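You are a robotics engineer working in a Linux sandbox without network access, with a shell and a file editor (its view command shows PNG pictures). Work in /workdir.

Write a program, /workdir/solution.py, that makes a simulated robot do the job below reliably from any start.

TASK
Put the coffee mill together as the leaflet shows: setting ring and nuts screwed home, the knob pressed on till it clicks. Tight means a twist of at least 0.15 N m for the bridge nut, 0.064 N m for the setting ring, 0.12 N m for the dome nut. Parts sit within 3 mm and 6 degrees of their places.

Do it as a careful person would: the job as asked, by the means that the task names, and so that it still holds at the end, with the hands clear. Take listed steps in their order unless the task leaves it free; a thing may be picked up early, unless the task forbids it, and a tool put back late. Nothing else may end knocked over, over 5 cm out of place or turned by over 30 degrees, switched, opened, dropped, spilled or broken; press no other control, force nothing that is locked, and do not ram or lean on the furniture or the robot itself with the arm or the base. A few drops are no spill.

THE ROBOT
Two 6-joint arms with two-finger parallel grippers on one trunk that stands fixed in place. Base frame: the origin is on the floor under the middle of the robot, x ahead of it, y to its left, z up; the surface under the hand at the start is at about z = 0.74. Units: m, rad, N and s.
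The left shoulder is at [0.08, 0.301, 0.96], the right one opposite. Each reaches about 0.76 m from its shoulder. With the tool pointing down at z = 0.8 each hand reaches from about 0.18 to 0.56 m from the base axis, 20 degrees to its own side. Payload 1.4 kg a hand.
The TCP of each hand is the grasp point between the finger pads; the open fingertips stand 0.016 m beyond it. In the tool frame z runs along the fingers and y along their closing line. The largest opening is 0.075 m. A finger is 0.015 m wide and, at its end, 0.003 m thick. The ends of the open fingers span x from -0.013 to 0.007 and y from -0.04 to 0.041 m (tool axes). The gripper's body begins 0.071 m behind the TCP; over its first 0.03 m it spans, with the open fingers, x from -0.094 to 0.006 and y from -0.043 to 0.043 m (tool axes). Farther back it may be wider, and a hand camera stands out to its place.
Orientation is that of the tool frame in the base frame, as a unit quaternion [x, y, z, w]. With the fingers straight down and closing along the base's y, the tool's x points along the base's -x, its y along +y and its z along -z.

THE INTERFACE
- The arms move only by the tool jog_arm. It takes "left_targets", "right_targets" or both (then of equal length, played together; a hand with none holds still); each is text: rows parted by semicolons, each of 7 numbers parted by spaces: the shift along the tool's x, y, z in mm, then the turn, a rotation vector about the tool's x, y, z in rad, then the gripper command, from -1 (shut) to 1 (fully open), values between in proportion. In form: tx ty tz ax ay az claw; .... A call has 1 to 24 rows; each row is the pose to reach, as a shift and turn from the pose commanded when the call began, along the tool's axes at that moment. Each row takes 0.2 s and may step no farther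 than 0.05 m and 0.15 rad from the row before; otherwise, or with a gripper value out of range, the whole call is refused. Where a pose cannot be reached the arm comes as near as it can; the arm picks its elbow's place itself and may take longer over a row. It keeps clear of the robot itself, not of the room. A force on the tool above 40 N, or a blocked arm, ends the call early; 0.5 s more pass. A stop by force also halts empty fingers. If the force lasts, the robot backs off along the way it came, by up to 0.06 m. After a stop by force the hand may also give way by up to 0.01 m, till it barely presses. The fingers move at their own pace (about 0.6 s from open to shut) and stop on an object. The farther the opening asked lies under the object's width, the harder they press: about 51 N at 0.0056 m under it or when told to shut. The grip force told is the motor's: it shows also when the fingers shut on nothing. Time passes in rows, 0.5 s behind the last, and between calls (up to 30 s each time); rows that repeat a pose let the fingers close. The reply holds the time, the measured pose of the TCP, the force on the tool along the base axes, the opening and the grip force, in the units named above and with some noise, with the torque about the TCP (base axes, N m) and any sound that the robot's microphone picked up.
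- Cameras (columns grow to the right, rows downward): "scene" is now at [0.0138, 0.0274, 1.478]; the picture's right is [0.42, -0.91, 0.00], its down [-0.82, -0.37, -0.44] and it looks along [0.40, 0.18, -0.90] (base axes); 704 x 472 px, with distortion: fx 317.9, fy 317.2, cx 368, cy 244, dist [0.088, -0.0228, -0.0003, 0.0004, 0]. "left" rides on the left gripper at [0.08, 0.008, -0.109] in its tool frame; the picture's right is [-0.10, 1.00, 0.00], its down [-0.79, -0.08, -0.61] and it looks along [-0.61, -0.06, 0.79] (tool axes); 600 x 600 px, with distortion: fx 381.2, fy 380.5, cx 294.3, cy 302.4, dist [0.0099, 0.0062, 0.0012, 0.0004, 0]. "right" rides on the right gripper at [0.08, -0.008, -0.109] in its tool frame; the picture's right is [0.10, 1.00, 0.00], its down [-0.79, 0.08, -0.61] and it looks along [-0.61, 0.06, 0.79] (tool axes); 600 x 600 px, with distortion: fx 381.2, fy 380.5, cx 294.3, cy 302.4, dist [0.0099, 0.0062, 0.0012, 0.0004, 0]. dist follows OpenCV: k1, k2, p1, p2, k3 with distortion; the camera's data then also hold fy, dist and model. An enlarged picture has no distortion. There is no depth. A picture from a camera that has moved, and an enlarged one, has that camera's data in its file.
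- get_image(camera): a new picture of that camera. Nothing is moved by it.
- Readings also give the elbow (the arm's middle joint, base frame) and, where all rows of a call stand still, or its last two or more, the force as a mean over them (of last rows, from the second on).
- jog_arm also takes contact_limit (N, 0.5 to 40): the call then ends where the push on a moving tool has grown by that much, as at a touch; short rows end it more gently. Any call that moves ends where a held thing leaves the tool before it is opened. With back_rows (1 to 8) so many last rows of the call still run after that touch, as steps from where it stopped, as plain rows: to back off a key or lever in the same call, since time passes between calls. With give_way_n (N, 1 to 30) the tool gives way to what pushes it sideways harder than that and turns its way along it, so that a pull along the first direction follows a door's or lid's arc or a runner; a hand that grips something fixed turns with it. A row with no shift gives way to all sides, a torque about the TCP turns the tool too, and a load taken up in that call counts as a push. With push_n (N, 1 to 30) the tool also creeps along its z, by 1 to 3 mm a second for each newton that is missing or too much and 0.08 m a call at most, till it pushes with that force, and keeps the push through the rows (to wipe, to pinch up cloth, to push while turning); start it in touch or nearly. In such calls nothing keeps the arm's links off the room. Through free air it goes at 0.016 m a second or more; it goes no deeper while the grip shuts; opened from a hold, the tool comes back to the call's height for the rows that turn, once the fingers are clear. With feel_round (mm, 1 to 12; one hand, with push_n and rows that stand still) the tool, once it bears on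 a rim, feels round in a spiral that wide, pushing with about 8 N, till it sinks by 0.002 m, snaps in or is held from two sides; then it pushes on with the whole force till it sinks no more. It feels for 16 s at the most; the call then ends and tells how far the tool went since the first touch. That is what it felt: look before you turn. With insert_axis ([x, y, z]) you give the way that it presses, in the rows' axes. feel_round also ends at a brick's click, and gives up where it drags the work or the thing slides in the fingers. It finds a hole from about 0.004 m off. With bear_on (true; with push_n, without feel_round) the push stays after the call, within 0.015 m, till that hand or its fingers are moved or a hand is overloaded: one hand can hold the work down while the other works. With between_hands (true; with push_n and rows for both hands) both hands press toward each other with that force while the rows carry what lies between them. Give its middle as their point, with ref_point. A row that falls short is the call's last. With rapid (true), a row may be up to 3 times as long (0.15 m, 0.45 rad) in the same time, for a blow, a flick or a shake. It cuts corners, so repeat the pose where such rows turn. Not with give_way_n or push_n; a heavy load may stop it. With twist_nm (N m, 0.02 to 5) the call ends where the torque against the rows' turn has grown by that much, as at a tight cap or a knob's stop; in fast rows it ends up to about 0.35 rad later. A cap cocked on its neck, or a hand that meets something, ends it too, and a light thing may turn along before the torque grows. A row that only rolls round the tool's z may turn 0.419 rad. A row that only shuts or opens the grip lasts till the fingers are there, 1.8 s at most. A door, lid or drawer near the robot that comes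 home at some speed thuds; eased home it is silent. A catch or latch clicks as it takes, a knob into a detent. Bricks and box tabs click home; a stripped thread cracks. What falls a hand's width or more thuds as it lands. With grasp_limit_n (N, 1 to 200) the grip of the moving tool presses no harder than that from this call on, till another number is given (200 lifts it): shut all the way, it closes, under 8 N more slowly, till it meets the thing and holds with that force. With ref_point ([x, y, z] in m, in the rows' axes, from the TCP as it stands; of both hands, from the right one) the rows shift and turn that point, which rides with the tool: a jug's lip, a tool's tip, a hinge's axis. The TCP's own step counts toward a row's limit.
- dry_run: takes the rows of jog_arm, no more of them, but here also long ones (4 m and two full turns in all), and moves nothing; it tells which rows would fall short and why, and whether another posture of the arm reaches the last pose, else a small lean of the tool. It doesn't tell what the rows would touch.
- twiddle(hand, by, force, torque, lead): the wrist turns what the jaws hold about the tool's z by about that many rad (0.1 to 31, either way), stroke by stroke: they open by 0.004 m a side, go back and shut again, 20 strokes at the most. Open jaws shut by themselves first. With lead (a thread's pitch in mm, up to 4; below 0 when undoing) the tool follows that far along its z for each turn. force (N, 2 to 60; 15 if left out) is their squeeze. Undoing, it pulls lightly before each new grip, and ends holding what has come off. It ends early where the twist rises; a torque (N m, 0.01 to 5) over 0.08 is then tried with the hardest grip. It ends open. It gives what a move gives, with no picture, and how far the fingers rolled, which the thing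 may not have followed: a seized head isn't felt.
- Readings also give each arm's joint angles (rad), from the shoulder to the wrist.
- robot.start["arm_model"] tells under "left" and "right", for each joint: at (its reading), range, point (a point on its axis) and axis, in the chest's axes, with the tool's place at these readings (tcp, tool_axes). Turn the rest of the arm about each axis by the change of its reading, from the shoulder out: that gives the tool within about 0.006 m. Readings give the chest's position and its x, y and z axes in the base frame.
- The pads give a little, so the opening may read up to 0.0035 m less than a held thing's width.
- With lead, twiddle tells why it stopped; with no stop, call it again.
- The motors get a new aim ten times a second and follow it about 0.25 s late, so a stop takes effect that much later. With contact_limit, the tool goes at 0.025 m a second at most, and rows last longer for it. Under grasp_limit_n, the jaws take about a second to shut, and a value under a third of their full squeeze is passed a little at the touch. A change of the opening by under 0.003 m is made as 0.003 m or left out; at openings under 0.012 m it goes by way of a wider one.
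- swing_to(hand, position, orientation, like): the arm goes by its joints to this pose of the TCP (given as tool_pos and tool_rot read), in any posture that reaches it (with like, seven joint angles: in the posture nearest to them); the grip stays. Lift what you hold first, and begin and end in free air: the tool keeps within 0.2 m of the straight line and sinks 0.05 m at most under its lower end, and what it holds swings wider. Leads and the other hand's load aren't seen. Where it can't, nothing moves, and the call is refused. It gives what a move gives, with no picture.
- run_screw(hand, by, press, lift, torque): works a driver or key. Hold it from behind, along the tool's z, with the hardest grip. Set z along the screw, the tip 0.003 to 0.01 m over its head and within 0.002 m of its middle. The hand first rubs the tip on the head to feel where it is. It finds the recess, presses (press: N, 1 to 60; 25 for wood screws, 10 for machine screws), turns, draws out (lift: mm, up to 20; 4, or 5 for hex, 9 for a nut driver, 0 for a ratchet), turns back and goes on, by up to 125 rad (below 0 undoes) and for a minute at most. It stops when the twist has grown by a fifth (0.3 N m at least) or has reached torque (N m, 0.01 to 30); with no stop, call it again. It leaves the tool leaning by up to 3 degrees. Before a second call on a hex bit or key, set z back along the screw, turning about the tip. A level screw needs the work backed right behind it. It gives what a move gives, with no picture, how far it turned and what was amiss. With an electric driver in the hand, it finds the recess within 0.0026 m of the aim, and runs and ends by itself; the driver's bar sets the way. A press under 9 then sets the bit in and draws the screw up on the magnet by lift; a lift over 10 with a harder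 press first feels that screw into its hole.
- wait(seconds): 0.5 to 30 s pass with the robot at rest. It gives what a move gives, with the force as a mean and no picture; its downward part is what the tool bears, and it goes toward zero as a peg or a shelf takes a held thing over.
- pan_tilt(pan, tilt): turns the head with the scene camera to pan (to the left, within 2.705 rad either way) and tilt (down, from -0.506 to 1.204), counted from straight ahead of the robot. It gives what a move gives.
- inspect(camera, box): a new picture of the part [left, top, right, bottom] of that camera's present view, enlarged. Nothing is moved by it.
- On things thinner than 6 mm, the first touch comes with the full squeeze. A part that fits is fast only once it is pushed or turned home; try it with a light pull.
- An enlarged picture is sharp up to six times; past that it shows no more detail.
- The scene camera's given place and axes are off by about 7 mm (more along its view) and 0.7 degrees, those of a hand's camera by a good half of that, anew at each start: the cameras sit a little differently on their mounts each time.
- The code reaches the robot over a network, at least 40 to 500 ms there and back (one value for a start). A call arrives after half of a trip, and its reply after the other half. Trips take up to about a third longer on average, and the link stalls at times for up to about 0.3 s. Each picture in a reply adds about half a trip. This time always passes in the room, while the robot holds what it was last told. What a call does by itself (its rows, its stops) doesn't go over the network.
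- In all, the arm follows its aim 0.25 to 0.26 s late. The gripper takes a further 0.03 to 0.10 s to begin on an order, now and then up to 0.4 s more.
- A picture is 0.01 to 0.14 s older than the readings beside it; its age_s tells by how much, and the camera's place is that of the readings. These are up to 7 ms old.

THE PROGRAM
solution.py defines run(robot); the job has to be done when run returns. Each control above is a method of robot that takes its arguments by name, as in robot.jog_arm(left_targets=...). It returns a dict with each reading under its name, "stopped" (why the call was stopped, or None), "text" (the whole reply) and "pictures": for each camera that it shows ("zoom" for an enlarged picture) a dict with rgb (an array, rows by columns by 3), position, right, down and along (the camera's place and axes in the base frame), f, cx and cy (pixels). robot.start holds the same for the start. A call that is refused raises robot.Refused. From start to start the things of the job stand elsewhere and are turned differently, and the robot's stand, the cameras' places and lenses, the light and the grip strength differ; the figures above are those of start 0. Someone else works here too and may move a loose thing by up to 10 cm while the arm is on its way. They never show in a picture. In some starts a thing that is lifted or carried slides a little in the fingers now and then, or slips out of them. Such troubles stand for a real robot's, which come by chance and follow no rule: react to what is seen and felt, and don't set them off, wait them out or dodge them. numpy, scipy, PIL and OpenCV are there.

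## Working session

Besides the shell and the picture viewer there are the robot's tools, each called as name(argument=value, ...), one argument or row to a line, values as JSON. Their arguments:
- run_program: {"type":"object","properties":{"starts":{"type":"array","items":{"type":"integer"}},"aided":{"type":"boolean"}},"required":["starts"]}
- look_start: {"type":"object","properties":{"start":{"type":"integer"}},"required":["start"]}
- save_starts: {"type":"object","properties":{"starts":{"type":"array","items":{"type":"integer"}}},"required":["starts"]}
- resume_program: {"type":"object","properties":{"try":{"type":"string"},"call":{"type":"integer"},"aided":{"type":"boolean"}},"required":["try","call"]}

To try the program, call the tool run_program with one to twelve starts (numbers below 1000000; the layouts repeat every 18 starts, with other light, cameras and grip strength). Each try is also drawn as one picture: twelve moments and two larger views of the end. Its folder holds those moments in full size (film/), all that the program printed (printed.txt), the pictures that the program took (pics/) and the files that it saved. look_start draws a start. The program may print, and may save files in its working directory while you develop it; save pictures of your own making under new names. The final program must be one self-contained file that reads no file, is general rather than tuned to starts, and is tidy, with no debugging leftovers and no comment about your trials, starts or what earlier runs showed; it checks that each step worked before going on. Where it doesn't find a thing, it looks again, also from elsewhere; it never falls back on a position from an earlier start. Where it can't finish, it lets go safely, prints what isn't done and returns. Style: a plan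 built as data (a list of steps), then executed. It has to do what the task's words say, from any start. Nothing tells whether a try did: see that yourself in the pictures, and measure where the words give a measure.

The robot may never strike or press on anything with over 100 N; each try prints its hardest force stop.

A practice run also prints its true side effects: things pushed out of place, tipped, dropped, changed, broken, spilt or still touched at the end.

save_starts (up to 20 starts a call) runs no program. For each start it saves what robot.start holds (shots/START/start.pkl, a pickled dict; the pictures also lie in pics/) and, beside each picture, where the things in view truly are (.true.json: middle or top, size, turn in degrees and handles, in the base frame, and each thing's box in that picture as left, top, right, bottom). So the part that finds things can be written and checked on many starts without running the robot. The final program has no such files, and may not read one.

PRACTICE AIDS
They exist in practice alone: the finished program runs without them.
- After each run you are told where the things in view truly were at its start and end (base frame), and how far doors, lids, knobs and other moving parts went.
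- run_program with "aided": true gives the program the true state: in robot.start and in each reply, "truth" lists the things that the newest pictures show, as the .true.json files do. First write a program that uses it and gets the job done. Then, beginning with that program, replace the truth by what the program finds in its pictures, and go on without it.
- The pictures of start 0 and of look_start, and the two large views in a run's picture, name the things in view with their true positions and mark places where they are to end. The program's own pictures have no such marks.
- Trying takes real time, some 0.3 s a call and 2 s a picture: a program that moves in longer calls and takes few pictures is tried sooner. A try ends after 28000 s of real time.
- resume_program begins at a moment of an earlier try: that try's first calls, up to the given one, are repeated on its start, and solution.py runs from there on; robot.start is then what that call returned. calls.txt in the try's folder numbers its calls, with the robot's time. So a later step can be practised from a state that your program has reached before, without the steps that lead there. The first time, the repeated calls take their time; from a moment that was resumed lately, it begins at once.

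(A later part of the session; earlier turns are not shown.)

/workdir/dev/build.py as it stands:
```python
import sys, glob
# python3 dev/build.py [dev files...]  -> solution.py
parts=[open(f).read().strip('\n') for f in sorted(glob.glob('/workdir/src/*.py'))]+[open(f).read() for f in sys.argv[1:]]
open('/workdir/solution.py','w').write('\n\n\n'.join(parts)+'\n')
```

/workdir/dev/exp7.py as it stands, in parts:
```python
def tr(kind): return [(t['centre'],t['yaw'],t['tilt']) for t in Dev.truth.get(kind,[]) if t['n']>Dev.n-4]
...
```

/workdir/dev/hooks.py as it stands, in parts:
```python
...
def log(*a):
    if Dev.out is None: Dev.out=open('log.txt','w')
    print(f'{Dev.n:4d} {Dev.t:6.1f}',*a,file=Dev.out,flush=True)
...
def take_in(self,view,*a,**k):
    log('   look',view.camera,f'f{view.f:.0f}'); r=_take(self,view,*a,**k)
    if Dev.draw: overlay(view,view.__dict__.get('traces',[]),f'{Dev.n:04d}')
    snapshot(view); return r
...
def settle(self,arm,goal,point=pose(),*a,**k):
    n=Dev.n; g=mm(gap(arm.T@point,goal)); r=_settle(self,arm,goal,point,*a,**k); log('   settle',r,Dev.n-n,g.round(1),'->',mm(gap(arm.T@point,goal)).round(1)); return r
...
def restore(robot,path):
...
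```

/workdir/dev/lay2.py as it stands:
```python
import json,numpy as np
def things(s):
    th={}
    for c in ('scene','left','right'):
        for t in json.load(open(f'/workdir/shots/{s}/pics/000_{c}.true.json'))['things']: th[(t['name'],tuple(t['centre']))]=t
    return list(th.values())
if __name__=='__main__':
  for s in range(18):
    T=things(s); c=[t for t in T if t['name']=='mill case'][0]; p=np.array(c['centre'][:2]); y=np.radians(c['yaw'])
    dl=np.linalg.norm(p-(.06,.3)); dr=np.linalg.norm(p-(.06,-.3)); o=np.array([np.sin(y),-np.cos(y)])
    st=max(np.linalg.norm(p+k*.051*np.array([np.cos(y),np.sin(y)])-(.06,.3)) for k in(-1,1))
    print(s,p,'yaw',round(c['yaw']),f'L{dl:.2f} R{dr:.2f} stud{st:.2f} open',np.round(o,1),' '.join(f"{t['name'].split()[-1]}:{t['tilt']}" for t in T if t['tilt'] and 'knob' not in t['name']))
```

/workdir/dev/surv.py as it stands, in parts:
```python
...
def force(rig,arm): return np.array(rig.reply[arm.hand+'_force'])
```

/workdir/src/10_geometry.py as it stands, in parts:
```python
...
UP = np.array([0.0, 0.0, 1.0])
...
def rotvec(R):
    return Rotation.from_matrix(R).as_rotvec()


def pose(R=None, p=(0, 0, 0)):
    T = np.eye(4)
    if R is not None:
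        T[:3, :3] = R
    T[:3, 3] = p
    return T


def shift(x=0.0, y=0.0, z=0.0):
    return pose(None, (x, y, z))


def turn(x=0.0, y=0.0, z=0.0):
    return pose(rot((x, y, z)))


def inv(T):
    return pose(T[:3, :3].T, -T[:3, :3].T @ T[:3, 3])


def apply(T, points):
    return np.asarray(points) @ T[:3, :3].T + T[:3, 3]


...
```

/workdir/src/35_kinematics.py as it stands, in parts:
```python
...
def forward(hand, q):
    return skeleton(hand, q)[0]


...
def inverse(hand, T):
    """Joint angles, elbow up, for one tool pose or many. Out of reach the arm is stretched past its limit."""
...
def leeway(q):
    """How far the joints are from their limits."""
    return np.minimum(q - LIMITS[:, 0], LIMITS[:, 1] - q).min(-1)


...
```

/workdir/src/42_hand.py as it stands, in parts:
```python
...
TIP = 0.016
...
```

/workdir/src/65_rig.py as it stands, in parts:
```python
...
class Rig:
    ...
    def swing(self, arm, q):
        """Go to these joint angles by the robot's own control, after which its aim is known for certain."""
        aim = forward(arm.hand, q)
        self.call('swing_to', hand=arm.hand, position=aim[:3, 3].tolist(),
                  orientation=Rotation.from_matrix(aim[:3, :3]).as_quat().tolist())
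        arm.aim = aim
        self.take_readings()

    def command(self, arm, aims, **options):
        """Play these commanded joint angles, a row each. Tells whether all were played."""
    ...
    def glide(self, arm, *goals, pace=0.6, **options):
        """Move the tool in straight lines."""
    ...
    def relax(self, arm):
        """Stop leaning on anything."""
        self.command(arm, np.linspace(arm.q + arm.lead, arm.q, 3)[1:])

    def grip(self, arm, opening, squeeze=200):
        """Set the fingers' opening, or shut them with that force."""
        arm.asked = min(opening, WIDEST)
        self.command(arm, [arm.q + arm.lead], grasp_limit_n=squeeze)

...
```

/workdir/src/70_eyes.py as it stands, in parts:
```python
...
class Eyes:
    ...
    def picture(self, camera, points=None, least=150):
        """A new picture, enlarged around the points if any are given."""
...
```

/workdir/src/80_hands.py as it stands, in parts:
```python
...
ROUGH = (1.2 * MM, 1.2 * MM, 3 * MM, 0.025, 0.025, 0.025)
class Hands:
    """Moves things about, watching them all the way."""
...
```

```bash
cd /workdir && cat dev/hooks.py dev/surv.py dev/exp7a.py dev/lg.sh dev/common.py; python3 dev/lay2.py
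```

```text
# ======================= DEV ONLY
import pickle, time, os, json
np.set_printoptions(precision=2, suppress=True, linewidth=220)
TRUE_NAMES={'mill case':'case','grounds drawer':'drawer','burr spindle':'spindle','mill funnel':'funnel','bearing bridge':'bridge','spindle bush':'bush','mill crank':'crank','crank knob':'knob','crank parts board':'right board','burr parts board':'left board','mill leaflet':'leaflet'}
class Dev:
    n=0; t=0; truth={}; out=None; calls=[]; world=None; cpu0=time.process_time(); draw=True
def log(*a):
    if Dev.out is None: Dev.out=open('log.txt','w')
    print(f'{Dev.n:4d} {Dev.t:6.1f}',*a,file=Dev.out,flush=True)
def say(*a): log(*a); print(Dev.n,*a)
def mm(g): return np.r_[g[:3]*1e3,np.degrees(g[3:])]
def note_truth(r):
    seen={}
    for t in r.get('truth') or []: seen.setdefault(TRUE_NAMES.get(t['name'],t['name']),[]).append(dict(t,n=Dev.n))
    Dev.truth.update(seen)
class Spy:
    def __init__(s,robot): s.r=robot; s.start=robot.start; s.Refused=robot.Refused; note_truth(robot.start)
    def __getattr__(s,name):
        def f(**k):
            Dev.n+=1
            try: r=getattr(s.r,name)(**k)
            except s.Refused as e: log('REFUSED',name,e); Dev.calls.append(dict(n=Dev.n,name=name,args=k,refused=str(e))); raise
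            Dev.t=r.get('t',Dev.t); note_truth(r)
            w=Dev.world
            Dev.calls.append(dict(n=Dev.n,name=name,args=k,reply={a:b for a,b in r.items() if a not in('pictures','text')},before={h:(a.q.copy(),a.aim.copy()) for h,a in w.arms.items()} if w else None))
            odd={a:b for a,b in r.items() if b is not None and a not in('text','pictures','truth','t','chest position','chest axes','head pan, tilt') and not a.startswith(('left_','right_')) and 'joints allow' not in a}
            if odd and name not in('inspect','get_image'): log('  ',name,odd)
            return r
        return f
def true_gap(body):
    ts=Dev.truth.get(body.kind)
    if not ts: return ''
    T=body.T; c=apply(T,body.shape.centre); t=min(ts,key=lambda t:norm(t['centre']-c))
    if t['n']!=Dev.n: return ''
    d=(c-t['centre'])*1e3
    return f"err {d[0]:.1f} {d[1]:.1f} {d[2]:.1f} tilt {np.degrees(angle(T[:3,2],UP)):.1f}/{t['tilt']}"+('' if body.shape.turned else f" yaw {np.degrees(wrap(yaw_of(T)-np.radians(t['yaw']))):.1f}")
def overlay(view,traces,name):
    im=(255*(view.rgb/255)**.65).astype(np.uint8)
    for fit,ok in traces:
        if fit is None: continue
        tr=fit.trace
        if not len(tr.points): continue
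        px=view.pixels(apply(fit.T,tr.points)); hits=getattr(fit,'hits',np.zeros(len(px)))
        if len(hits)!=len(px): hits=np.zeros(len(px))
        for x,h in zip(px,hits): cv2.circle(im,tuple(np.rint(x*16).astype(int)),12,((0,255,0) if h>.4 else (0,160,255)) if ok else (255,0,255),-1,cv2.LINE_AA,4)
    os.makedirs('ov',exist_ok=True); cv2.imwrite(f'ov/{name}.jpg',im[...,::-1],[cv2.IMWRITE_JPEG_QUALITY,88])
_match=match
def match(view,shape,T,doubt,others,*a,**k):
    fit=_match(view,shape,T,doubt,others,*a,**k); Dev.fit=fit; Dev.args=(T,doubt); return fit
_measure=Eyes.measure
def measure(self,view,body,blinds,*a,**k):
    Dev.fit=None; r=_measure(self,view,body,blinds,*a,**k); f=Dev.fit
    if f is not None:
        view.__dict__.setdefault('traces',[]).append((f,r is not None))
        view.__dict__.setdefault('cases',[]).append(dict(name=body.name,kind=body.kind,T=Dev.args[0],doubt=Dev.args[1],fit=f.T,q=f.quality,ok=r is not None))
        log(f"      {'+' if r else '-'} {body.name:14s} n{len(f.trace.points):3d} q{f.quality:.2f} s{getattr(f,'surprise',0):4.1f} mv",mm(gap(Dev.args[0],f.T)).round(1),true_gap(body))
    return r
Eyes.measure=measure
def snapshot(view):
    w=Dev.world; os.makedirs('snap',exist_ok=True)
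    pickle.dump(dict(n=Dev.n,camera=view.camera,T=view.T,cases=view.__dict__.get('cases',[]),bodies={b.name:b.T for b in w.known()},arms={h:(a.T,a.opening,a.q) for h,a in w.arms.items()},truth={k:v for k,v in Dev.truth.items() if v[0]['n']==Dev.n}),open(f'snap/{Dev.n:04d}.pkl','wb'))
_take=Eyes.take_in
def take_in(self,view,*a,**k):
    log('   look',view.camera,f'f{view.f:.0f}'); r=_take(self,view,*a,**k)
    if Dev.draw: overlay(view,view.__dict__.get('traces',[]),f'{Dev.n:04d}')
    snapshot(view); return r
Eyes.take_in=take_in
_ff=Eyes.find_fingers
def find_fingers(self,arm):
    _ff(self,arm); f=Dev.fit; log('fingers',arm.hand,f'q{f.quality:.2f}',mm(gap(arm.mount,self.belief.values[arm.hand+' camera']))); overlay(f.trace.view,[(f,True)],f'{Dev.n:04d}')
Eyes.find_fingers=find_fingers
_settle=Rig.settle
def settle(self,arm,goal,point=pose(),*a,**k):
    n=Dev.n; g=mm(gap(arm.T@point,goal)); r=_settle(self,arm,goal,point,*a,**k); log('   settle',r,Dev.n-n,g.round(1),'->',mm(gap(arm.T@point,goal)).round(1)); return r
Rig.settle=settle
def put_from_truth(world,things):
    nuts=0
    for t in things:
        name=TRUE_NAMES.get(t['name'],t['name'])
        if name=='bridge nut': nuts+=1; name+=f' {nuts}'
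        if name not in world.bodies: continue
        b=world[name]; R=rot([0,0,np.radians(t['yaw'])]); c=np.array(t['centre'])
        T=pose(R,[c[0],c[1],t['foot_top_z'][0]]) if name in BOARDS else pose(R,c-R@b.shape.centre)
        if t['tilt'] not in (0,180): continue
        b.put(T,spread(.002,.002,.0003,.001,.001,.02))
def finish():
    pickle.dump(Dev.calls,open('calls.pkl','wb')); say('cpu',round(time.process_time()-Dev.cpu0),'t',Dev.t)
def guarded(f):
    def run(robot):
        import traceback
        try: f(Spy(robot))
        except Exception: log(traceback.format_exc()); print(traceback.format_exc()[-200:])
        finish()
    return run
def checkpoint(w,eyes,extra=None):
    os.makedirs('ck',exist_ok=True); nm=lambda p: None if p is None else getattr(p,'hand',None) or p.name
    pickle.dump(dict(n=Dev.n,values=w.belief.values,slots=w.belief.slots,P=w.belief.P,bodies={b.name:(b.known,nm(b.parent)) for b in w.bodies.values()},
        arms={h:dict({k:getattr(a,k) for k in('q','aim','lead','opening','asked','mount')},load=nm(a.load),grip=a.grip and a.grip.__dict__) for h,a in w.arms.items()},
        whole={c:{k:x for k,x in v.__dict__.items() if k not in('rgb','tone','traces','cases')} for c,v in eyes.whole.items()},extra=extra),open(f'ck/{Dev.n}.pkl','wb')); log('CHECKPOINT',Dev.n,extra)
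def restore(robot,path):
    d=pickle.load(open(path,'rb')); real=robot.start; robot.start=pickle.load(open('/workdir/shots/0/start.pkl','rb')); Dev.n=d['n']
    w=Dev.world=World(robot.start); rig=Rig(robot,w); eyes=Eyes(rig); robot.start=rig.reply=real
    w.belief.values,w.belief.slots,w.belief.P=d['values'],d['slots'],d['P']; get=lambda n: None if n is None else w.arms.get(n) or w[n]
    for n,(k,p) in d['bodies'].items(): w[n].known,w[n].parent=k,get(p)
    for h,a in d['arms'].items():
        w.arms[h].__dict__.update(a); w.arms[h].load=get(a['load'])
        if a['grip']: g=w.arms[h].grip=Grip.__new__(Grip); g.__dict__.update(a['grip'])
    for c,v in d['whole'].items(): eyes.whole[c].__dict__.update(v)
    return w,rig,eyes,d['extra']
_route=route
def route(world,body,goal,*a,**k):
    t=time.process_time(); r=_route(world,body,goal,*a,**k); arm,grip,tool,stop=r
    log('ROUTE',body.name,arm.hand,f'lean {np.degrees(angle(tool[:3,2],-UP)):.0f}','direct' if stop is goal else stop.poses[0][:3,3],inverse(arm.hand,tool),f'{time.process_time()-t:.1f}s'); return r
_take_body=Hands.take
def take(self,arm,body,grip,*a,**k):
    _take_body(self,arm,body,grip,*a,**k); log('took',body.name,arm.opening,self.rig.reply[arm.hand+'_grasp_force'],mm(gap(inv(grip.tool),body.local)).round(1))
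Hands.take=take
def survey_truth(robot,rig,eyes,w):
    for arm in w.arms.values():
        eyes.find_fingers(arm)
        rig.swing(arm,np.array([-SIDES[arm.hand]*1.5,-0.1,1.85,1.3,0,0]))
    rig.call('pan_tilt',pan=.15,tilt=1.05)
    v=eyes.picture('scene'); eyes.whole['scene']=v
    pts=np.array([(x,y,.75) for x in(.15,.72) for y in(-.5,.78)]); px=np.clip(v.project(pts),0,v.size); lo,hi=px.min(0),px.max(0)
    size=v.size/(1400/v.f); n=np.ceil((hi-lo)/size/.97).astype(int)
    things={}
    for x in np.linspace(lo[0],hi[0]-size[0],n[0]):
        for y in np.linspace(lo[1],hi[1]-size[1],n[1]):
            r=robot.inspect(camera='scene',box=[int(x),int(y),int(x+size[0]),int(y+size[1])])
            for t in r.get('truth',[]): things[t['name'],tuple(np.round(t['centre'],2))]=t
    json.dump(list(things.values()),open('things.json','w'))
    put_from_truth(w,things.values())
def force(rig,arm): return np.array(rig.reply[arm.hand+'_force'])
@guarded
def run(robot):
    w=Dev.world=World(robot.start); rig=Rig(robot,w); eyes=Eyes(rig); h=Hands(rig,eyes)
    survey_truth(robot,rig,eyes,w)
    insert(h,w['ring burr'],'case',0,62,(72,),0)
    insert(h,w['spindle'],'case',0,53,(58,),0)
    insert(h,w['funnel'],'ring burr',0,72,(157,80),0)
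    insert(h,w['bridge'],'case',0,108,(157,128.4),0)
    checkpoint(w,eyes)
    insert(h,w['bush'],'spindle',0,110,(156.5,147,136,116),0)
    checkpoint(w,eyes)
    body=w['bridge nut 1']; arm=insert(h,body,'case',51,116,(128.4,),9,.05,True)
    checkpoint(w,eyes)
    for k in range(3): twid(h,arm,body,by=12,lead=1.0,torque=.2)
#!/bin/bash
# lg.sh run from to [all] : log without the per-body lines unless all
f=$(ls -d /workdir/runs/$1*/ | tail -1)log.txt
awk -v a=$2 -v b=$3 '($1+0>=a && $1+0<=b) || $1!~/^[0-9]+$/' $f | if [ -z "$4" ]; then grep -v '^ *[0-9]* *[0-9.]*       + \|look [lrs]'; else grep -E "$4"; fi | cut -c1-${W:-190} | sed 's/  */ /g'
import pickle, glob, json, sys, time
for _f in sorted(glob.glob('/workdir/src/*.py')): exec(compile(open(_f).read(),_f,'exec'))
np.set_printoptions(precision=2, suppress=True, linewidth=200)
0 [0.363 0.273] yaw 85 L0.30 R0.65 stud0.31 open [ 1.  -0.1] burr:21
1 [0.369 0.241] yaw -130 L0.31 R0.62 stud0.34 open [-0.8  0.6] burr:17
2 [0.319 0.157] yaw 70 L0.30 R0.53 stud0.31 open [ 0.9 -0.3] drawer:9 burr:17 funnel:13 nut:39 nut:39
3 [0.362 0.096] yaw -84 L0.36 R0.50 stud0.40 open [-1.  -0.1] nut:180
4 [0.274 0.14 ] yaw -73 L0.27 R0.49 stud0.31 open [-1.  -0.3] drawer:7 bush:90
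5 [0.411 0.076] yaw 166 L0.42 R0.51 stud0.47 open [0.2 1. ] funnel:13 bush:180
6 [0.435 0.115] yaw -113 L0.42 R0.56 stud0.42 open [-0.9  0.4] spindle:97 funnel:16
7 [0.39 0.01] yaw -103 L0.44 R0.45 stud0.47 open [-1.   0.2] nut:44
8 [0.344 0.054] yaw -13 L0.38 R0.45 stud0.42 open [-0.2 -1. ] drawer:8 spindle:97 nut:86
9 [0.426 0.083] yaw 133 L0.43 R0.53 stud0.47 open [0.7 0.7] drawer:7 funnel:21
10 [0.498 0.117] yaw 74 L0.47 R0.60 stud0.48 open [ 1.  -0.3] 
11 [0.368 0.23 ] yaw 133 L0.32 R0.61 stud0.36 open [0.7 0.7] drawer:7
12 [0.419 0.003] yaw 86 L0.47 R0.47 stud0.50 open [ 1.  -0.1] drawer:8 funnel:18
13 [0.473 0.107] yaw -105 L0.46 R0.58 stud0.47 open [-1.   0.3] drawer:8 spindle:99 nut:45 nut:86
14 [0.307 0.142] yaw -108 L0.29 R0.51 stud0.31 open [-1.   0.3] drawer:7
15 [0.393 0.212] yaw 165 L0.34 R0.61 stud0.40 open [0.3 1. ] funnel:12 ring:24
16 [0.345 0.068] yaw -127 L0.37 R0.47 stud0.37 open [-0.8  0.6] burr:28
17 [0.348 0.205] yaw -102 L0.30 R0.58 stud0.31 open [-1.   0.2] drawer:8
```

```bash
cd /workdir && ls runs/016_start14; head -5 runs/016_start14/calls.txt | cut -c1-150; tail -3 runs/016_start14/calls.txt | cut -c1-150; cat runs/016_start14/printed.txt | cut -c1-300| tail; ls runs/016_start14/ov | tail -3; ls runs; ls runs/004_start1/pics | head -30
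```

```text
calls.pkl
calls.txt
ck
film
film.png
log.txt
ov
pics
printed.txt
snap
solution.py
1 0.3 s inspect
2 2.8 s swing_to
3 3.0 s inspect
4 4.8 s swing_to
5 6.2 s pan_tilt
340 715.2 s jog_arm
341 724.9 s jog_arm
342 731.5 s jog_arm
342 cpu 6 t 731.5
0322.jpg
0329.jpg
0337.jpg
002_start1
003_start1
004_start1
005_start0
006_start21
006_start3
006_start39
007_start3
007_start8
008_start26
008_start3
009_start3
010_start54
010_start55
010_start56
010_start57
010_start58
010_start59
011_start3
012_start3
013_start3
014_start3
015_start14
016_start14
000_left.json
000_left.png
000_right.json
000_right.png
000_scene.json
000_scene.png
002_zoom.json
002_zoom.png
003_zoom.json
003_zoom.png
004_zoom.json
004_zoom.png
005_zoom.json
005_zoom.png
006_zoom.json
006_zoom.png
007_zoom.json
007_zoom.png
008_zoom.json
008_zoom.png
009_zoom.json
009_zoom.png
010_zoom.json
010_zoom.png
011_zoom.json
011_zoom.png
```

```bash
cd /workdir && cat > dev/exp9.py <<'EOF'
def roll_range(arm,T):
    a=np.arange(-6.3,6.3,.05); q=inverse(arm.hand,np.array([T@turn(z=x) for x in a])); ok=leeway(q)>.14
    i=j=np.abs(a).argmin()
    while ok[i-1]: i-=1
    while ok[j+1]: j+=1
    return a[i],a[j]
def stat(h,arm,body,tag):
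    r=h.rig.reply; log(tag,'stop',r['stopped'],'M',np.array(r[arm.hand+'_ft_torque']),'F',force(h.rig,arm),'lead',(arm.lead*1e3).round(0),'q6',round(arm.q[5],3),'open',arm.opening,r[arm.hand+'_grasp_force'])
@guarded
def run(robot):
    w,rig,eyes,_=restore(robot,'/workdir/runs/016_start14/ck/342.pkl'); h=Hands(rig,eyes); arm=w.arms['left']; body=w['bridge nut 1']; case=w['case']
    def centre(T): 
        p=apply(case.T,(.051,0,.116+.0022+TIP)); return pose(swing(T[:3,2],-UP)@T[:3,:3],p)
    def arc(T,a,b,drop): 
        n=int(abs(b-a)/1.0)+1; return [shift(z=-drop*k/n)@T@turn(z=a+(b-a)*k/n) for k in range(1,n+1)]
    def show():
        eyes.take_in(eyes.picture(arm.hand,apply(body.T,body.shape.corners),300)); log('TRUE',tr(body.kind)[:1],tr('case'))
    for S in (12,18,28,200):
        rig.grip(arm,.028); T=centre(arm.T); lo,hi=roll_range(arm,T); a=(lo+hi)/2-.4
        rig.glide(arm,*arc(T,0,a,0),pace=1.0); T=T@turn(z=a); show()
        T=centre(T); rig.settle(arm,T,tolerances=ROUGH); rig.grip(arm,0,S); rig.relax(arm); stat(h,arm,body,f'closed {S}')
        T0=forward(arm.hand,arm.q)
        for a in ((.02,.04,.06,.1,.2,.4) if S<100 else (.02,.04,.06,.08,.1,.13,.16,.2,.25,.3,.4)):
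            rig.command(arm,[inverse(arm.hand,T0@turn(z=a))]*2); stat(h,arm,body,f'  a={a} got {rotvec((inv(T0)@forward(arm.hand,arm.q))[:3,:3])[2]:.3f}')
            if S>100: eyes.picture(arm.hand,apply(body.T,body.shape.corners),300); log('TRUE',tr(body.kind)[:1],tr('case'))
        rig.relax(arm); show()
    rig.grip(arm,.028)
EOF
python3 dev/build.py dev/hooks.py dev/surv.py dev/exp7.py dev/exp9.py
```

```text
(no output)
```

resume_program(
  try="016_start14",
  call=342,
  aided=true,
)

```text
start 14: the program ran to its end; ended at 811 s after 72 calls; force stops 0; side effects: none; picture: runs/017_start14/film.png
truly, at the start (base frame, m): mill case middle [0.307, 0.142, 0.804], turned -108.0 degrees; grounds drawer middle [0.404, 0.56, 0.77], turned 150.0 degrees; ring burr middle [0.45, 0.431, 0.759], turned -123.0 degrees; burr spindle middle [0.344, 0.369, 0.802], turned -119.0 degrees; mill funnel middle [0.271, 0.476, 0.768], turned -90.0 degrees; bearing bridge middle [0.289, 0.338, 0.763], turned -90.0 degrees; spindle bush middle [0.475, -0.077, 0.757], turned -106.0 degrees; thrust washer middle [0.454, -0.152, 0.76], turned -106.0 degrees; lock washer middle [0.39, -0.054, 0.76], turned -106.0 degrees; mill crank middle [0.359, -0.167, 0.772], turned -106.0 degrees; bridge nut middle [0.228, 0.398, 0.755], turned -27.0 degrees; setting ring middle [0.413, -0.2, 0.754], turned 130.0 degrees; dome nut middle [0.263, -0.094, 0.758], turned 11.0 degrees; crank knob middle [0.318, -0.106, 0.762], turned 146.0 degrees; burr parts board middle [0.355, 0.4, 0.749], turned -90.0 degrees; crank parts board middle [0.361, -0.141, 0.752], turned -106.0 degrees
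truly, at the end (base frame, m): mill case middle [0.308, 0.149, 0.804], turned -116.0 degrees; ring burr middle [0.307, 0.149, 0.811], turned -145.0 degrees; burr spindle middle [0.307, 0.149, 0.845], turned -71.0 degrees; mill funnel middle [0.307, 0.15, 0.83], turned -162.0 degrees; bearing bridge middle [0.308, 0.149, 0.852], turned -117.0 degrees; spindle bush middle [0.308, 0.149, 0.857], turned -146.0 degrees; thrust washer middle [0.454, -0.152, 0.76], turned -106.0 degrees; lock washer middle [0.39, -0.054, 0.76], turned -106.0 degrees; mill crank middle [0.358, -0.167, 0.772], turned -106.0 degrees; bridge nut middle [0.285, 0.103, 0.862], turned -150.0 degrees; setting ring middle [0.413, -0.2, 0.754], turned 130.0 degrees; dome nut middle [0.263, -0.094, 0.758], turned 11.0 degrees; crank knob middle [0.318, -0.106, 0.762], turned 146.0 degrees; crank parts board middle [0.361, -0.141, 0.752], turned -106.0 degrees; burr parts board middle [0.355, 0.4, 0.749], turned -90.0 degrees; mill leaflet middle [0.685, 0.101, 0.873], turned -88.0 degrees
414 cpu 3 t 811.0
```

```bash
cd /workdir && W=200 dev/lg.sh 017 342 420 'TRUE|closed|a=|sound|crack|jog_arm'
```

```text
 346 739.9 TRUE [([0.291, 0.093, 0.862], -123.0, 0)] [([0.307, 0.142, 0.804], -108.0, 0)]
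 348 743.2 closed 12 stop None M [-0.03 0.04 0. ] F [-0.5 1.3 -0.3] lead [ 2. 1. -1. 0. 0. 1.] q6 -0.332 open 0.0186 13.8
 349 744.4 a=0.02 got 0.003 stop None M [ 0.01 -0.02 0.08] F [-0.2 0.2 -0.7] lead [-1. 1. -1. 0. -0. 16.] q6 -0.331 open 0.0186 14.1
 350 745.5 a=0.04 got 0.014 stop None M [ 0.04 -0.02 0.16] F [-2.2 1.1 0. ] lead [-1. 0. -2. -1. -1. 25.] q6 -0.322 open 0.0187 13.8
 351 746.7 a=0.06 got 0.025 stop None M [ 0.07 -0.02 0.15] F [-0.4 1.7 -0.2] lead [-2. 3. -5. 2. -3. 33.] q6 -0.312 open 0.0187 13.6
 352 747.8 a=0.1 got 0.068 stop None M [0.11 0.03 0.17] F [ 0. -0.8 -0.7] lead [-5. 4. -7. 6. -7. 27.] q6 -0.272 open 0.0187 15.2
 353 749.5 a=0.2 got 0.173 stop None M [ 0.01 -0.05 0.13] F [-2.7 1.9 -0.7] lead [-4. 2. -5. 1. -7. 23.] q6 -0.18 open 0.0192 12.4
 354 750.9 a=0.4 got 0.375 stop None M [ 0.01 -0.06 0.14] F [-3. 1.6 -0.6] lead [-4. 3. -5. 2. -5. 21.] q6 -0.002 open 0.0192 12.5
 356 752.0 TRUE [([0.291, 0.093, 0.862], -124.0, 0)] [([0.307, 0.142, 0.804], -108.0, 0)]
 359 755.8 TRUE [([0.291, 0.093, 0.862], -124.0, 0)] [([0.307, 0.142, 0.804], -108.0, 0)]
 361 759.1 closed 18 stop None M [0. 0.03 0. ] F [ 0.5 -0.4 0. ] lead [ 1. 0. -1. 1. -2. -3.] q6 -0.333 open 0.0184 16.3
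 362 760.2 a=0.02 got 0.005 stop None M [-0.08 -0.05 0.19] F [-5.1 4.3 0.4] lead [ 2. 2. -3. 0. -1. 17.] q6 -0.332 open 0.0184 16.5
 363 761.4 a=0.04 got 0.007 stop None M [ 0.14 -0.01 0.15] F [-1.9 2.4 0.2] lead [-1. 2. -4. 1. -1. 32.] q6 -0.329 open 0.0184 16.5
 364 762.6 a=0.06 got 0.028 stop None M [ 0.14 -0.01 0.21] F [-3.7 1.2 0.2] lead [-3. 3. -6. 2. -5. 29.] q6 -0.309 open 0.0184 16.9
 365 763.7 a=0.1 got 0.064 stop None M [ 0.11 -0.02 0.21] F [-3.3 1.8 -0.1] lead [ -6. 3. -6. 3. -10. 30.] q6 -0.275 open 0.0186 17.7
 366 764.9 a=0.2 got 0.164 stop None M [ 0.16 -0.01 0.19] F [-2.4 1.2 -0.2] lead [-6. 4. -6. 5. -8. 30.] q6 -0.186 open 0.0189 19.5
 367 766.3 a=0.4 got 0.372 stop None M [-0.03 -0.01 0.12] F [-2.6 2.6 0.9] lead [ -3. 6. -10. 6. -5. 25.] q6 -0.007 open 0.0191 20.0
 369 767.5 TRUE [([0.291, 0.093, 0.862], -126.0, 0)] [([0.307, 0.142, 0.804], -108.0, 0)]
 372 771.0 TRUE [([0.291, 0.093, 0.862], -126.0, 0)] [([0.307, 0.142, 0.804], -108.0, 0)]
 376 776.1 closed 28 stop None M [0. 0.02 0.03] F [-0.2 0.2 0.5] lead [ 0. -2. 1. -2. -2. -4.] q6 -0.325 open 0.0181 24.8
 377 777.2 a=0.02 got 0.001 stop None M [0.03 0.01 0.11] F [-1.4 -0.1 0.4] lead [-2. 5. -6. 3. -0. 17.] q6 -0.325 open 0.0181 24.8
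 378 778.4 a=0.04 got 0.006 stop None M [-0.05 -0.06 0.23] F [-3.6 2.5 -0.1] lead [-2. 4. -5. 1. -0. 32.] q6 -0.321 open 0.0181 24.6
 379 779.5 a=0.06 got 0.020 stop None M [ 0.02 -0.01 0.24] F [-3.7 2.4 -0.2] lead [-2. 4. -5. 2. -3. 38.] q6 -0.31 open 0.0181 25.3
 380 780.7 a=0.1 got 0.055 stop None M [0.01 0.07 0.29] F [-1.8 1.4 0.5] lead [-4. 4. -6. 4. -7. 41.] q6 -0.278 open 0.0181 25.3
 381 781.8 a=0.2 got 0.160 stop None M [ 0.13 -0.08 0.26] F [-3.1 1.6 0.2] lead [ -5. 6. -9. 7. -10. 35.] q6 -0.184 open 0.0183 25.8
 382 783.3 a=0.4 got 0.357 stop None M [ 0.01 -0.06 0.25] F [-2.5 2.8 -0.1] lead [-4. 5. -8. 6. -7. 39.] q6 -0.013 open 0.0189 30.2
 384 784.4 TRUE [([0.291, 0.093, 0.862], -133.0, 0)] [([0.307, 0.142, 0.804], -109.0, 0)]
 387 787.8 TRUE [([0.291, 0.093, 0.862], -133.0, 0)] [([0.307, 0.142, 0.804], -109.0, 0)]
 389 790.8 closed 200 stop None M [-0.09 -0.01 0. ] F [ 0.5 -1.1 1.1] lead [ 0. -0. -1. 3. -2. -2.] q6 -0.297 open 0.0175 57.8
 390 792.0 a=0.02 got 0.001 stop None M [-0.04 0.01 0.14] F [-0.8 0.8 0.7] lead [-2. 0. -0. -2. -0. 17.] q6 -0.297 open 0.0175 57.4
 391 792.0 TRUE [([0.291, 0.093, 0.862], -133.0, 0)] [([0.307, 0.142, 0.804], -109.0, 0)]
 392 793.6 a=0.04 got 0.007 stop None M [0.06 0. 0.21] F [-2. 1.6 0.2] lead [-2. 1. -1. -2. -0. 31.] q6 -0.293 open 0.0175 58.6
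 393 793.6 TRUE [([0.291, 0.093, 0.862], -133.0, 0)] [([0.307, 0.142, 0.804], -109.0, 0)]
 394 795.1 a=0.06 got 0.014 stop None M [ 0.05 -0.07 0.33] F [-2.2 2.1 0.6] lead [-3. 1. -1. -4. -2. 43.] q6 -0.287 open 0.0175 57.9
 395 795.1 TRUE [([0.29, 0.094, 0.862], -133.0, 0)] [([0.307, 0.142, 0.804], -109.0, 0)]
 396 796.7 a=0.08 got 0.027 stop None M [ 0.15 -0.04 0.34] F [-2.9 1.2 0.1] lead [-5. 1. -3. -2. -4. 48.] q6 -0.275 open 0.0175 57.6
 397 796.7 TRUE [([0.29, 0.094, 0.862], -134.0, 0)] [([0.307, 0.142, 0.804], -109.0, 0)]
 398 798.2 a=0.1 got 0.057 stop None M [ 0.03 -0.24 0.25] F [-3.2 2.6 0.6] lead [-6. 0. -3. -6. -7. 37.] q6 -0.246 open 0.0175 57.9
 399 798.2 TRUE [([0.289, 0.095, 0.862], -135.0, 0)] [([0.306, 0.143, 0.804], -110.0, 0)]
 400 799.8 a=0.13 got 0.076 stop None M [ 0.23 -0.07 0.32] F [-2.7 1.1 -0.8] lead [-7. 1. -5. -7. -5. 47.] q6 -0.23 open 0.0175 57.4
 401 799.8 TRUE [([0.289, 0.095, 0.862], -136.0, 0)] [([0.306, 0.143, 0.804], -110.0, 0)]
 402 801.3 a=0.16 got 0.118 stop None M [ 0.02 -0.2 0.29] F [-2.6 0.2 -0.1] lead [ -9. 2. -6. -14. -7. 32.] q6 -0.188 open 0.0175 58.3
 403 801.3 TRUE [([0.287, 0.098, 0.862], -138.0, 0)] [([0.306, 0.146, 0.805], -112.0, 0)]
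 404 802.9 a=0.2 got 0.154 stop None M [-0.02 -0.11 0.32] F [ 0.2 -0.5 -0.7] lead [-11. 2. -8. -20. -7. 34.] q6 -0.155 open 0.0175 58.4
 405 802.9 TRUE [([0.286, 0.1, 0.862], -140.0, 0)] [([0.305, 0.147, 0.804], -113.0, 0)]
 406 804.5 a=0.25 got 0.200 stop None M [ 0.01 -0.03 0.34] F [ 1.4 0.8 -0.3] lead [-14. 3. -12. -20. -4. 35.] q6 -0.113 open 0.0177 58.3
 407 804.5 TRUE [([0.286, 0.102, 0.862], -143.0, 0)] [([0.308, 0.148, 0.804], -115.0, 0)]
 408 806.0 a=0.3 got 0.238 stop None M [-0.06 0.12 0.42] F [0.9 0.2 0.8] lead [-15. 3. -12. -20. -4. 46.] q6 -0.08 open 0.0177 58.1
 409 806.0 TRUE [([0.286, 0.102, 0.862], -145.0, 0)] [([0.308, 0.148, 0.804], -115.0, 0)]
 410 807.6 a=0.4 got 0.337 stop None M [-0.01 -0.07 0.47] F [-0.4 2.2 0.1] lead [-15. 2. -10. -24. -2. 47.] q6 0.007 open 0.0177 57.9
 411 807.6 TRUE [([0.286, 0.103, 0.862], -150.0, 0)] [([0.308, 0.149, 0.804], -116.0, 0)]
 413 809.2 TRUE [([0.285, 0.103, 0.862], -150.0, 0)] [([0.308, 0.149, 0.804], -116.0, 0)]
```

View /workdir/runs/017_start14/film.png

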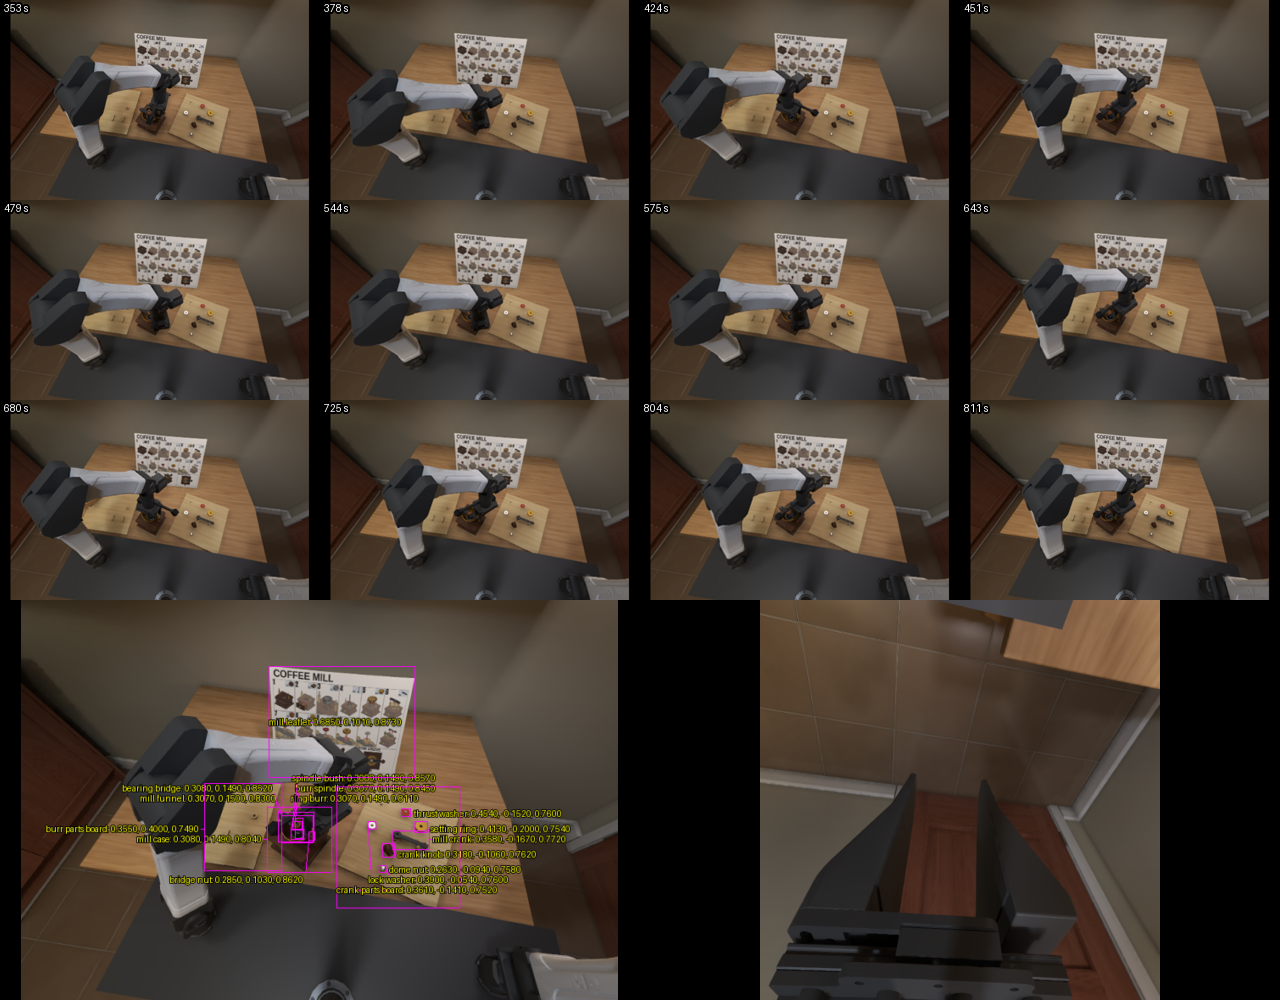

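```bash
cd /workdir
cat dev/mont.py dev/fr.py; ls runs/015_start14/ov | tr '\n' ' '; grep -n 'mouth\|SEATED' runs/015_start14/log.txt | cut -c1-110 | tail -16
```

```text
import sys
from PIL import Image, ImageDraw
def mont(files,out,cols=4,size=400):
    ims=[Image.open(f).convert('RGB') for f in files]
    h=int(size*max(i.size[1]/i.size[0] for i in ims)); rows=(len(ims)+cols-1)//cols
    o=Image.new('RGB',(cols*size,rows*h))
    for k,(f,im) in enumerate(zip(files,ims)):
        im=im.resize((size,int(size*im.size[1]/im.size[0])),Image.LANCZOS); ImageDraw.Draw(im).text((3,3),f.split('/')[-1][:-4],fill=(255,255,0))
        o.paste(im,((k%cols)*size,(k//cols)*h))
    o.save(out)
if __name__=='__main__': mont(sys.argv[3:],'/tmp/m.png',int(sys.argv[1]),int(sys.argv[2]))
exec(open('/workdir/dev/common.py').read())
def moves(run):
    """(n, hand, nrows, q0, lead0, dc, dq, lead1, loaded) for each jog call, from the tracked state"""
    C=pickle.load(open(f'/workdir/runs/{run}/calls.pkl','rb')); out=[]
    for c,nx in zip(C,C[1:]):
        for hand in SIDES:
            if c['name']=='jog_arm' and hand+'_targets' in c['args'] and 'reply' in c and nx.get('before'):
                q0,a0=c['before'][hand][:2]; q1,a1=nx['before'][hand][:2]; c0,c1=inverse(hand,a0),inverse(hand,a1)
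                out.append((c['n'],hand,c['args'][hand+'_targets'].count(';')+1,q0,c0-q0,c1-c0,q1-q0,c1-q1))
    return out
if __name__=='__main__':
    for n,h,r,q0,l0,dc,dq,l1 in moves(sys.argv[1]):
        if int(sys.argv[2])<=n<=int(sys.argv[3]): print(n,r,' | '.join(f'{l0[j]*1e3:3.0f}{dc[j]*1e3:+4.0f}>{dq[j]*1e3:+5.1f}' for j in range(6)))
0001.jpg 0003.jpg 0021.jpg 0023.jpg 0025.jpg 0027.jpg 0032.jpg 0035.jpg 0037.jpg 0040.jpg 0047.jpg 0050.jpg 0053.jpg 0055.jpg 0057.jpg 0059.jpg 0063.jpg 0067.jpg 0070.jpg 0072.jpg 0076.jpg 0079.jpg 0082.jpg 0084.jpg 0086.jpg 0088.jpg 0091.jpg 0095.jpg 0098.jpg 0100.jpg 0103.jpg 0106.jpg 0113.jpg 0116.jpg 0119.jpg 0122.jpg 0124.jpg 0126.jpg 0129.jpg 0133.jpg 0135.jpg 0137.jpg 0140.jpg 0143.jpg 0147.jpg 0150.jpg 0151.jpg 0154.jpg 0157.jpg 0163.jpg 0165.jpg 0167.jpg 0170.jpg 0178.jpg 0181.jpg 0183.jpg 0186.jpg 0189.jpg 0199.jpg 0203.jpg 0204.jpg 0207.jpg 0210.jpg 0213.jpg 0216.jpg 0220.jpg 0222.jpg 0224.jpg 0230.jpg 0235.jpg 0238.jpg 0240.jpg 0246.jpg 0248.jpg 250: 143  193.3 mouth 157 [ 0.7  0.   0.9 -0.  -0.1 -0.2] sd [0.19 0.16 0.35]
260: 147  198.7 mouth 128.4 [ 0.9 -0.5  1.6 -0.3 -0.5 -0. ] sd [0.16 0.09 0.29]
269: 150  201.1 mouth 128.4 [ 0.5 -0.3  0.5  0.1 -0.1  0. ] sd [0.15 0.09 0.28]
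278: 151  201.1 mouth 128.4 [ 0.5 -0.3  0.5  0.1 -0.2  0. ] sd [0.13 0.08 0.24]
293: 157  210.2 SEATED bridge [-0.2 -0.9 -0.9 -0.   0.1  0.1] [([0.307, 0.143, 0.852], -108.0, 0)]
339: 183  262.2 mouth 156.5 [ 0.4  1.7  5.1  0.7  0.  -0. ] sd [0.35 0.53 0.47]
351: 186  264.9 mouth 156.5 [ 0.6 -1.   0.4 -0.2  0.   0. ] sd [0.31 0.48 0.42]
363: 189  267.4 mouth 156.5 [ 1.1 -0.4  0.2 -0.1 -0.1 -0. ] sd [0.28 0.44 0.39]
376: 199  278.3 mouth 147 [ 0.4  0.7  1.7  0.2  0.  -0. ] sd [0.26 0.4  0.36]
388: 203  281.8 mouth 147 [ 0.5 -0.5 -0.2 -0.1 -0.1 -0. ] sd [0.24 0.38 0.34]
400: 204  281.8 mouth 147 [ 0.5 -0.5 -0.3 -0.1 -0.1 -0. ] sd [0.23 0.35 0.31]
413: 207  286.0 mouth 136 [ 0.2 -0.1  2.3  0.1 -0.1 -0. ] sd [0.22 0.34 0.3 ]
425: 210  290.4 mouth 116 [ 0.3  0.5  2.2  0.1 -0.2 -0. ] sd [0.21 0.32 0.28]
446: 216  297.5 SEATED bush [-0.  -0.  -0.4 -1.  -0.1  0. ] [([0.307, 0.142, 0.857], -137.0, 0)]
489: 240  345.3 mouth 128.4 [ 1.1 -0.6  1.2 -0.  -0.6  0. ] sd [0.15 0.36 0.53]
499: 246  350.6 mouth 128.4 [ 0.1  0.3  0.7  0.1 -0.2  0. ] sd [0.14 0.34 0.49]
```

```bash
cd /workdir && python3 dev/mont.py 3 430 runs/015_start14/ov/0216.jpg runs/015_start14/ov/0207.jpg runs/015_start14/ov/0070.jpg; ls runs/008_start3/ runs/008_start3/pics | head -70 | tr '\n' ' '; cat dev/dims.py | head -30
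```

```text
runs/008_start3/: calls.txt film film.png log.pkl pics printed.txt solution.py  runs/008_start3/pics: 000_left.json 000_left.png 000_right.json 000_right.png 000_scene.json 000_scene.png 006_left.json 006_left.png 007_zoom.json 007_zoom.png 012_left.json 012_left.png 013_zoom.json 013_zoom.png 018_left.json 018_left.png 019_zoom.json 019_zoom.png 024_left.json 024_left.png 025_zoom.json 025_zoom.png 030_left.json 030_left.png 031_zoom.json 031_zoom.png 036_left.json 036_left.png 037_zoom.json 037_zoom.png 042_left.json 042_left.png 043_zoom.json 043_zoom.png 048_left.json 048_left.png 049_zoom.json 049_zoom.png 054_left.json 054_left.png 055_zoom.json 055_zoom.png 060_left.json 060_left.png 061_zoom.json 061_zoom.png 066_left.json 066_left.png 067_zoom.json 067_zoom.png 072_left.json 072_left.png 073_zoom.json 073_zoom.png 077_left.json 077_left.png 078_zoom.json 078_zoom.png 084_left.json 084_left.png # python3 dev/dims.py KIND runglob... : refit the levels (z, |x|, |y| or radius) of a shape from the snapshots
exec(open('/workdir/dev/common.py').read())
from PIL import Image
import functools,os
@functools.lru_cache(None)
def pic_files(run):
    ns=[int(l.split()[0]) for l in open(run+'/calls.txt') if l.split()[-1] in('inspect','get_image')]
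    fs=sorted((f for f in glob.glob(run+'/pics/*.png') if not os.path.basename(f).startswith('000')),key=lambda f:int(os.path.basename(f).split('_')[0]))
    return dict(zip(ns,fs))
def load_view(run,n,camera):
    f=pic_files(run)[n]; d=json.load(open(f[:-4]+'.json')); d['rgb']=np.array(Image.open(f).convert('RGB')); v=View(d); v.camera=camera; return v
def cases(kind,runs,most=60,minzoom=1500):
    out=[]
    for run in runs:
        for f in sorted(glob.glob(run+'/snap/*.pkl')):
            s=pickle.load(open(f,'rb'))
            out+=[(run,s,c) for c in s['cases'] if c['kind']==kind and c['ok']]
    out=[o for o in out if 381/o[2]['fit'][2,3]>minzoom]
    return [out[i] for i in np.unique(np.linspace(0,len(out)-1,min(most,len(out))).astype(int))]
if __name__=='__main__':
    kind=sys.argv[1]; runs=[r for g in sys.argv[2:] for r in glob.glob('/workdir/runs/'+g)]; sh=SHAPES[kind]; E=sh.ends.reshape(-1,3)*1e3
    par=[]
    def levels(v,tol=.25):
        u,cn=np.unique(v.round(1),return_counts=True); return u[cn>=4]
    for z in levels(E[:,2]): par.append(('z',z,(np.abs(E[:,2]-z)<.06)[:,None]*UP))
    if sh.turned:
        r=np.hypot(E[:,0],E[:,1])
        for x in levels(r): 
            if x>0: par.append(('r',x,(np.abs(r-x)<.06)[:,None]*unit(E*(1,1,0))))
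    else:
```

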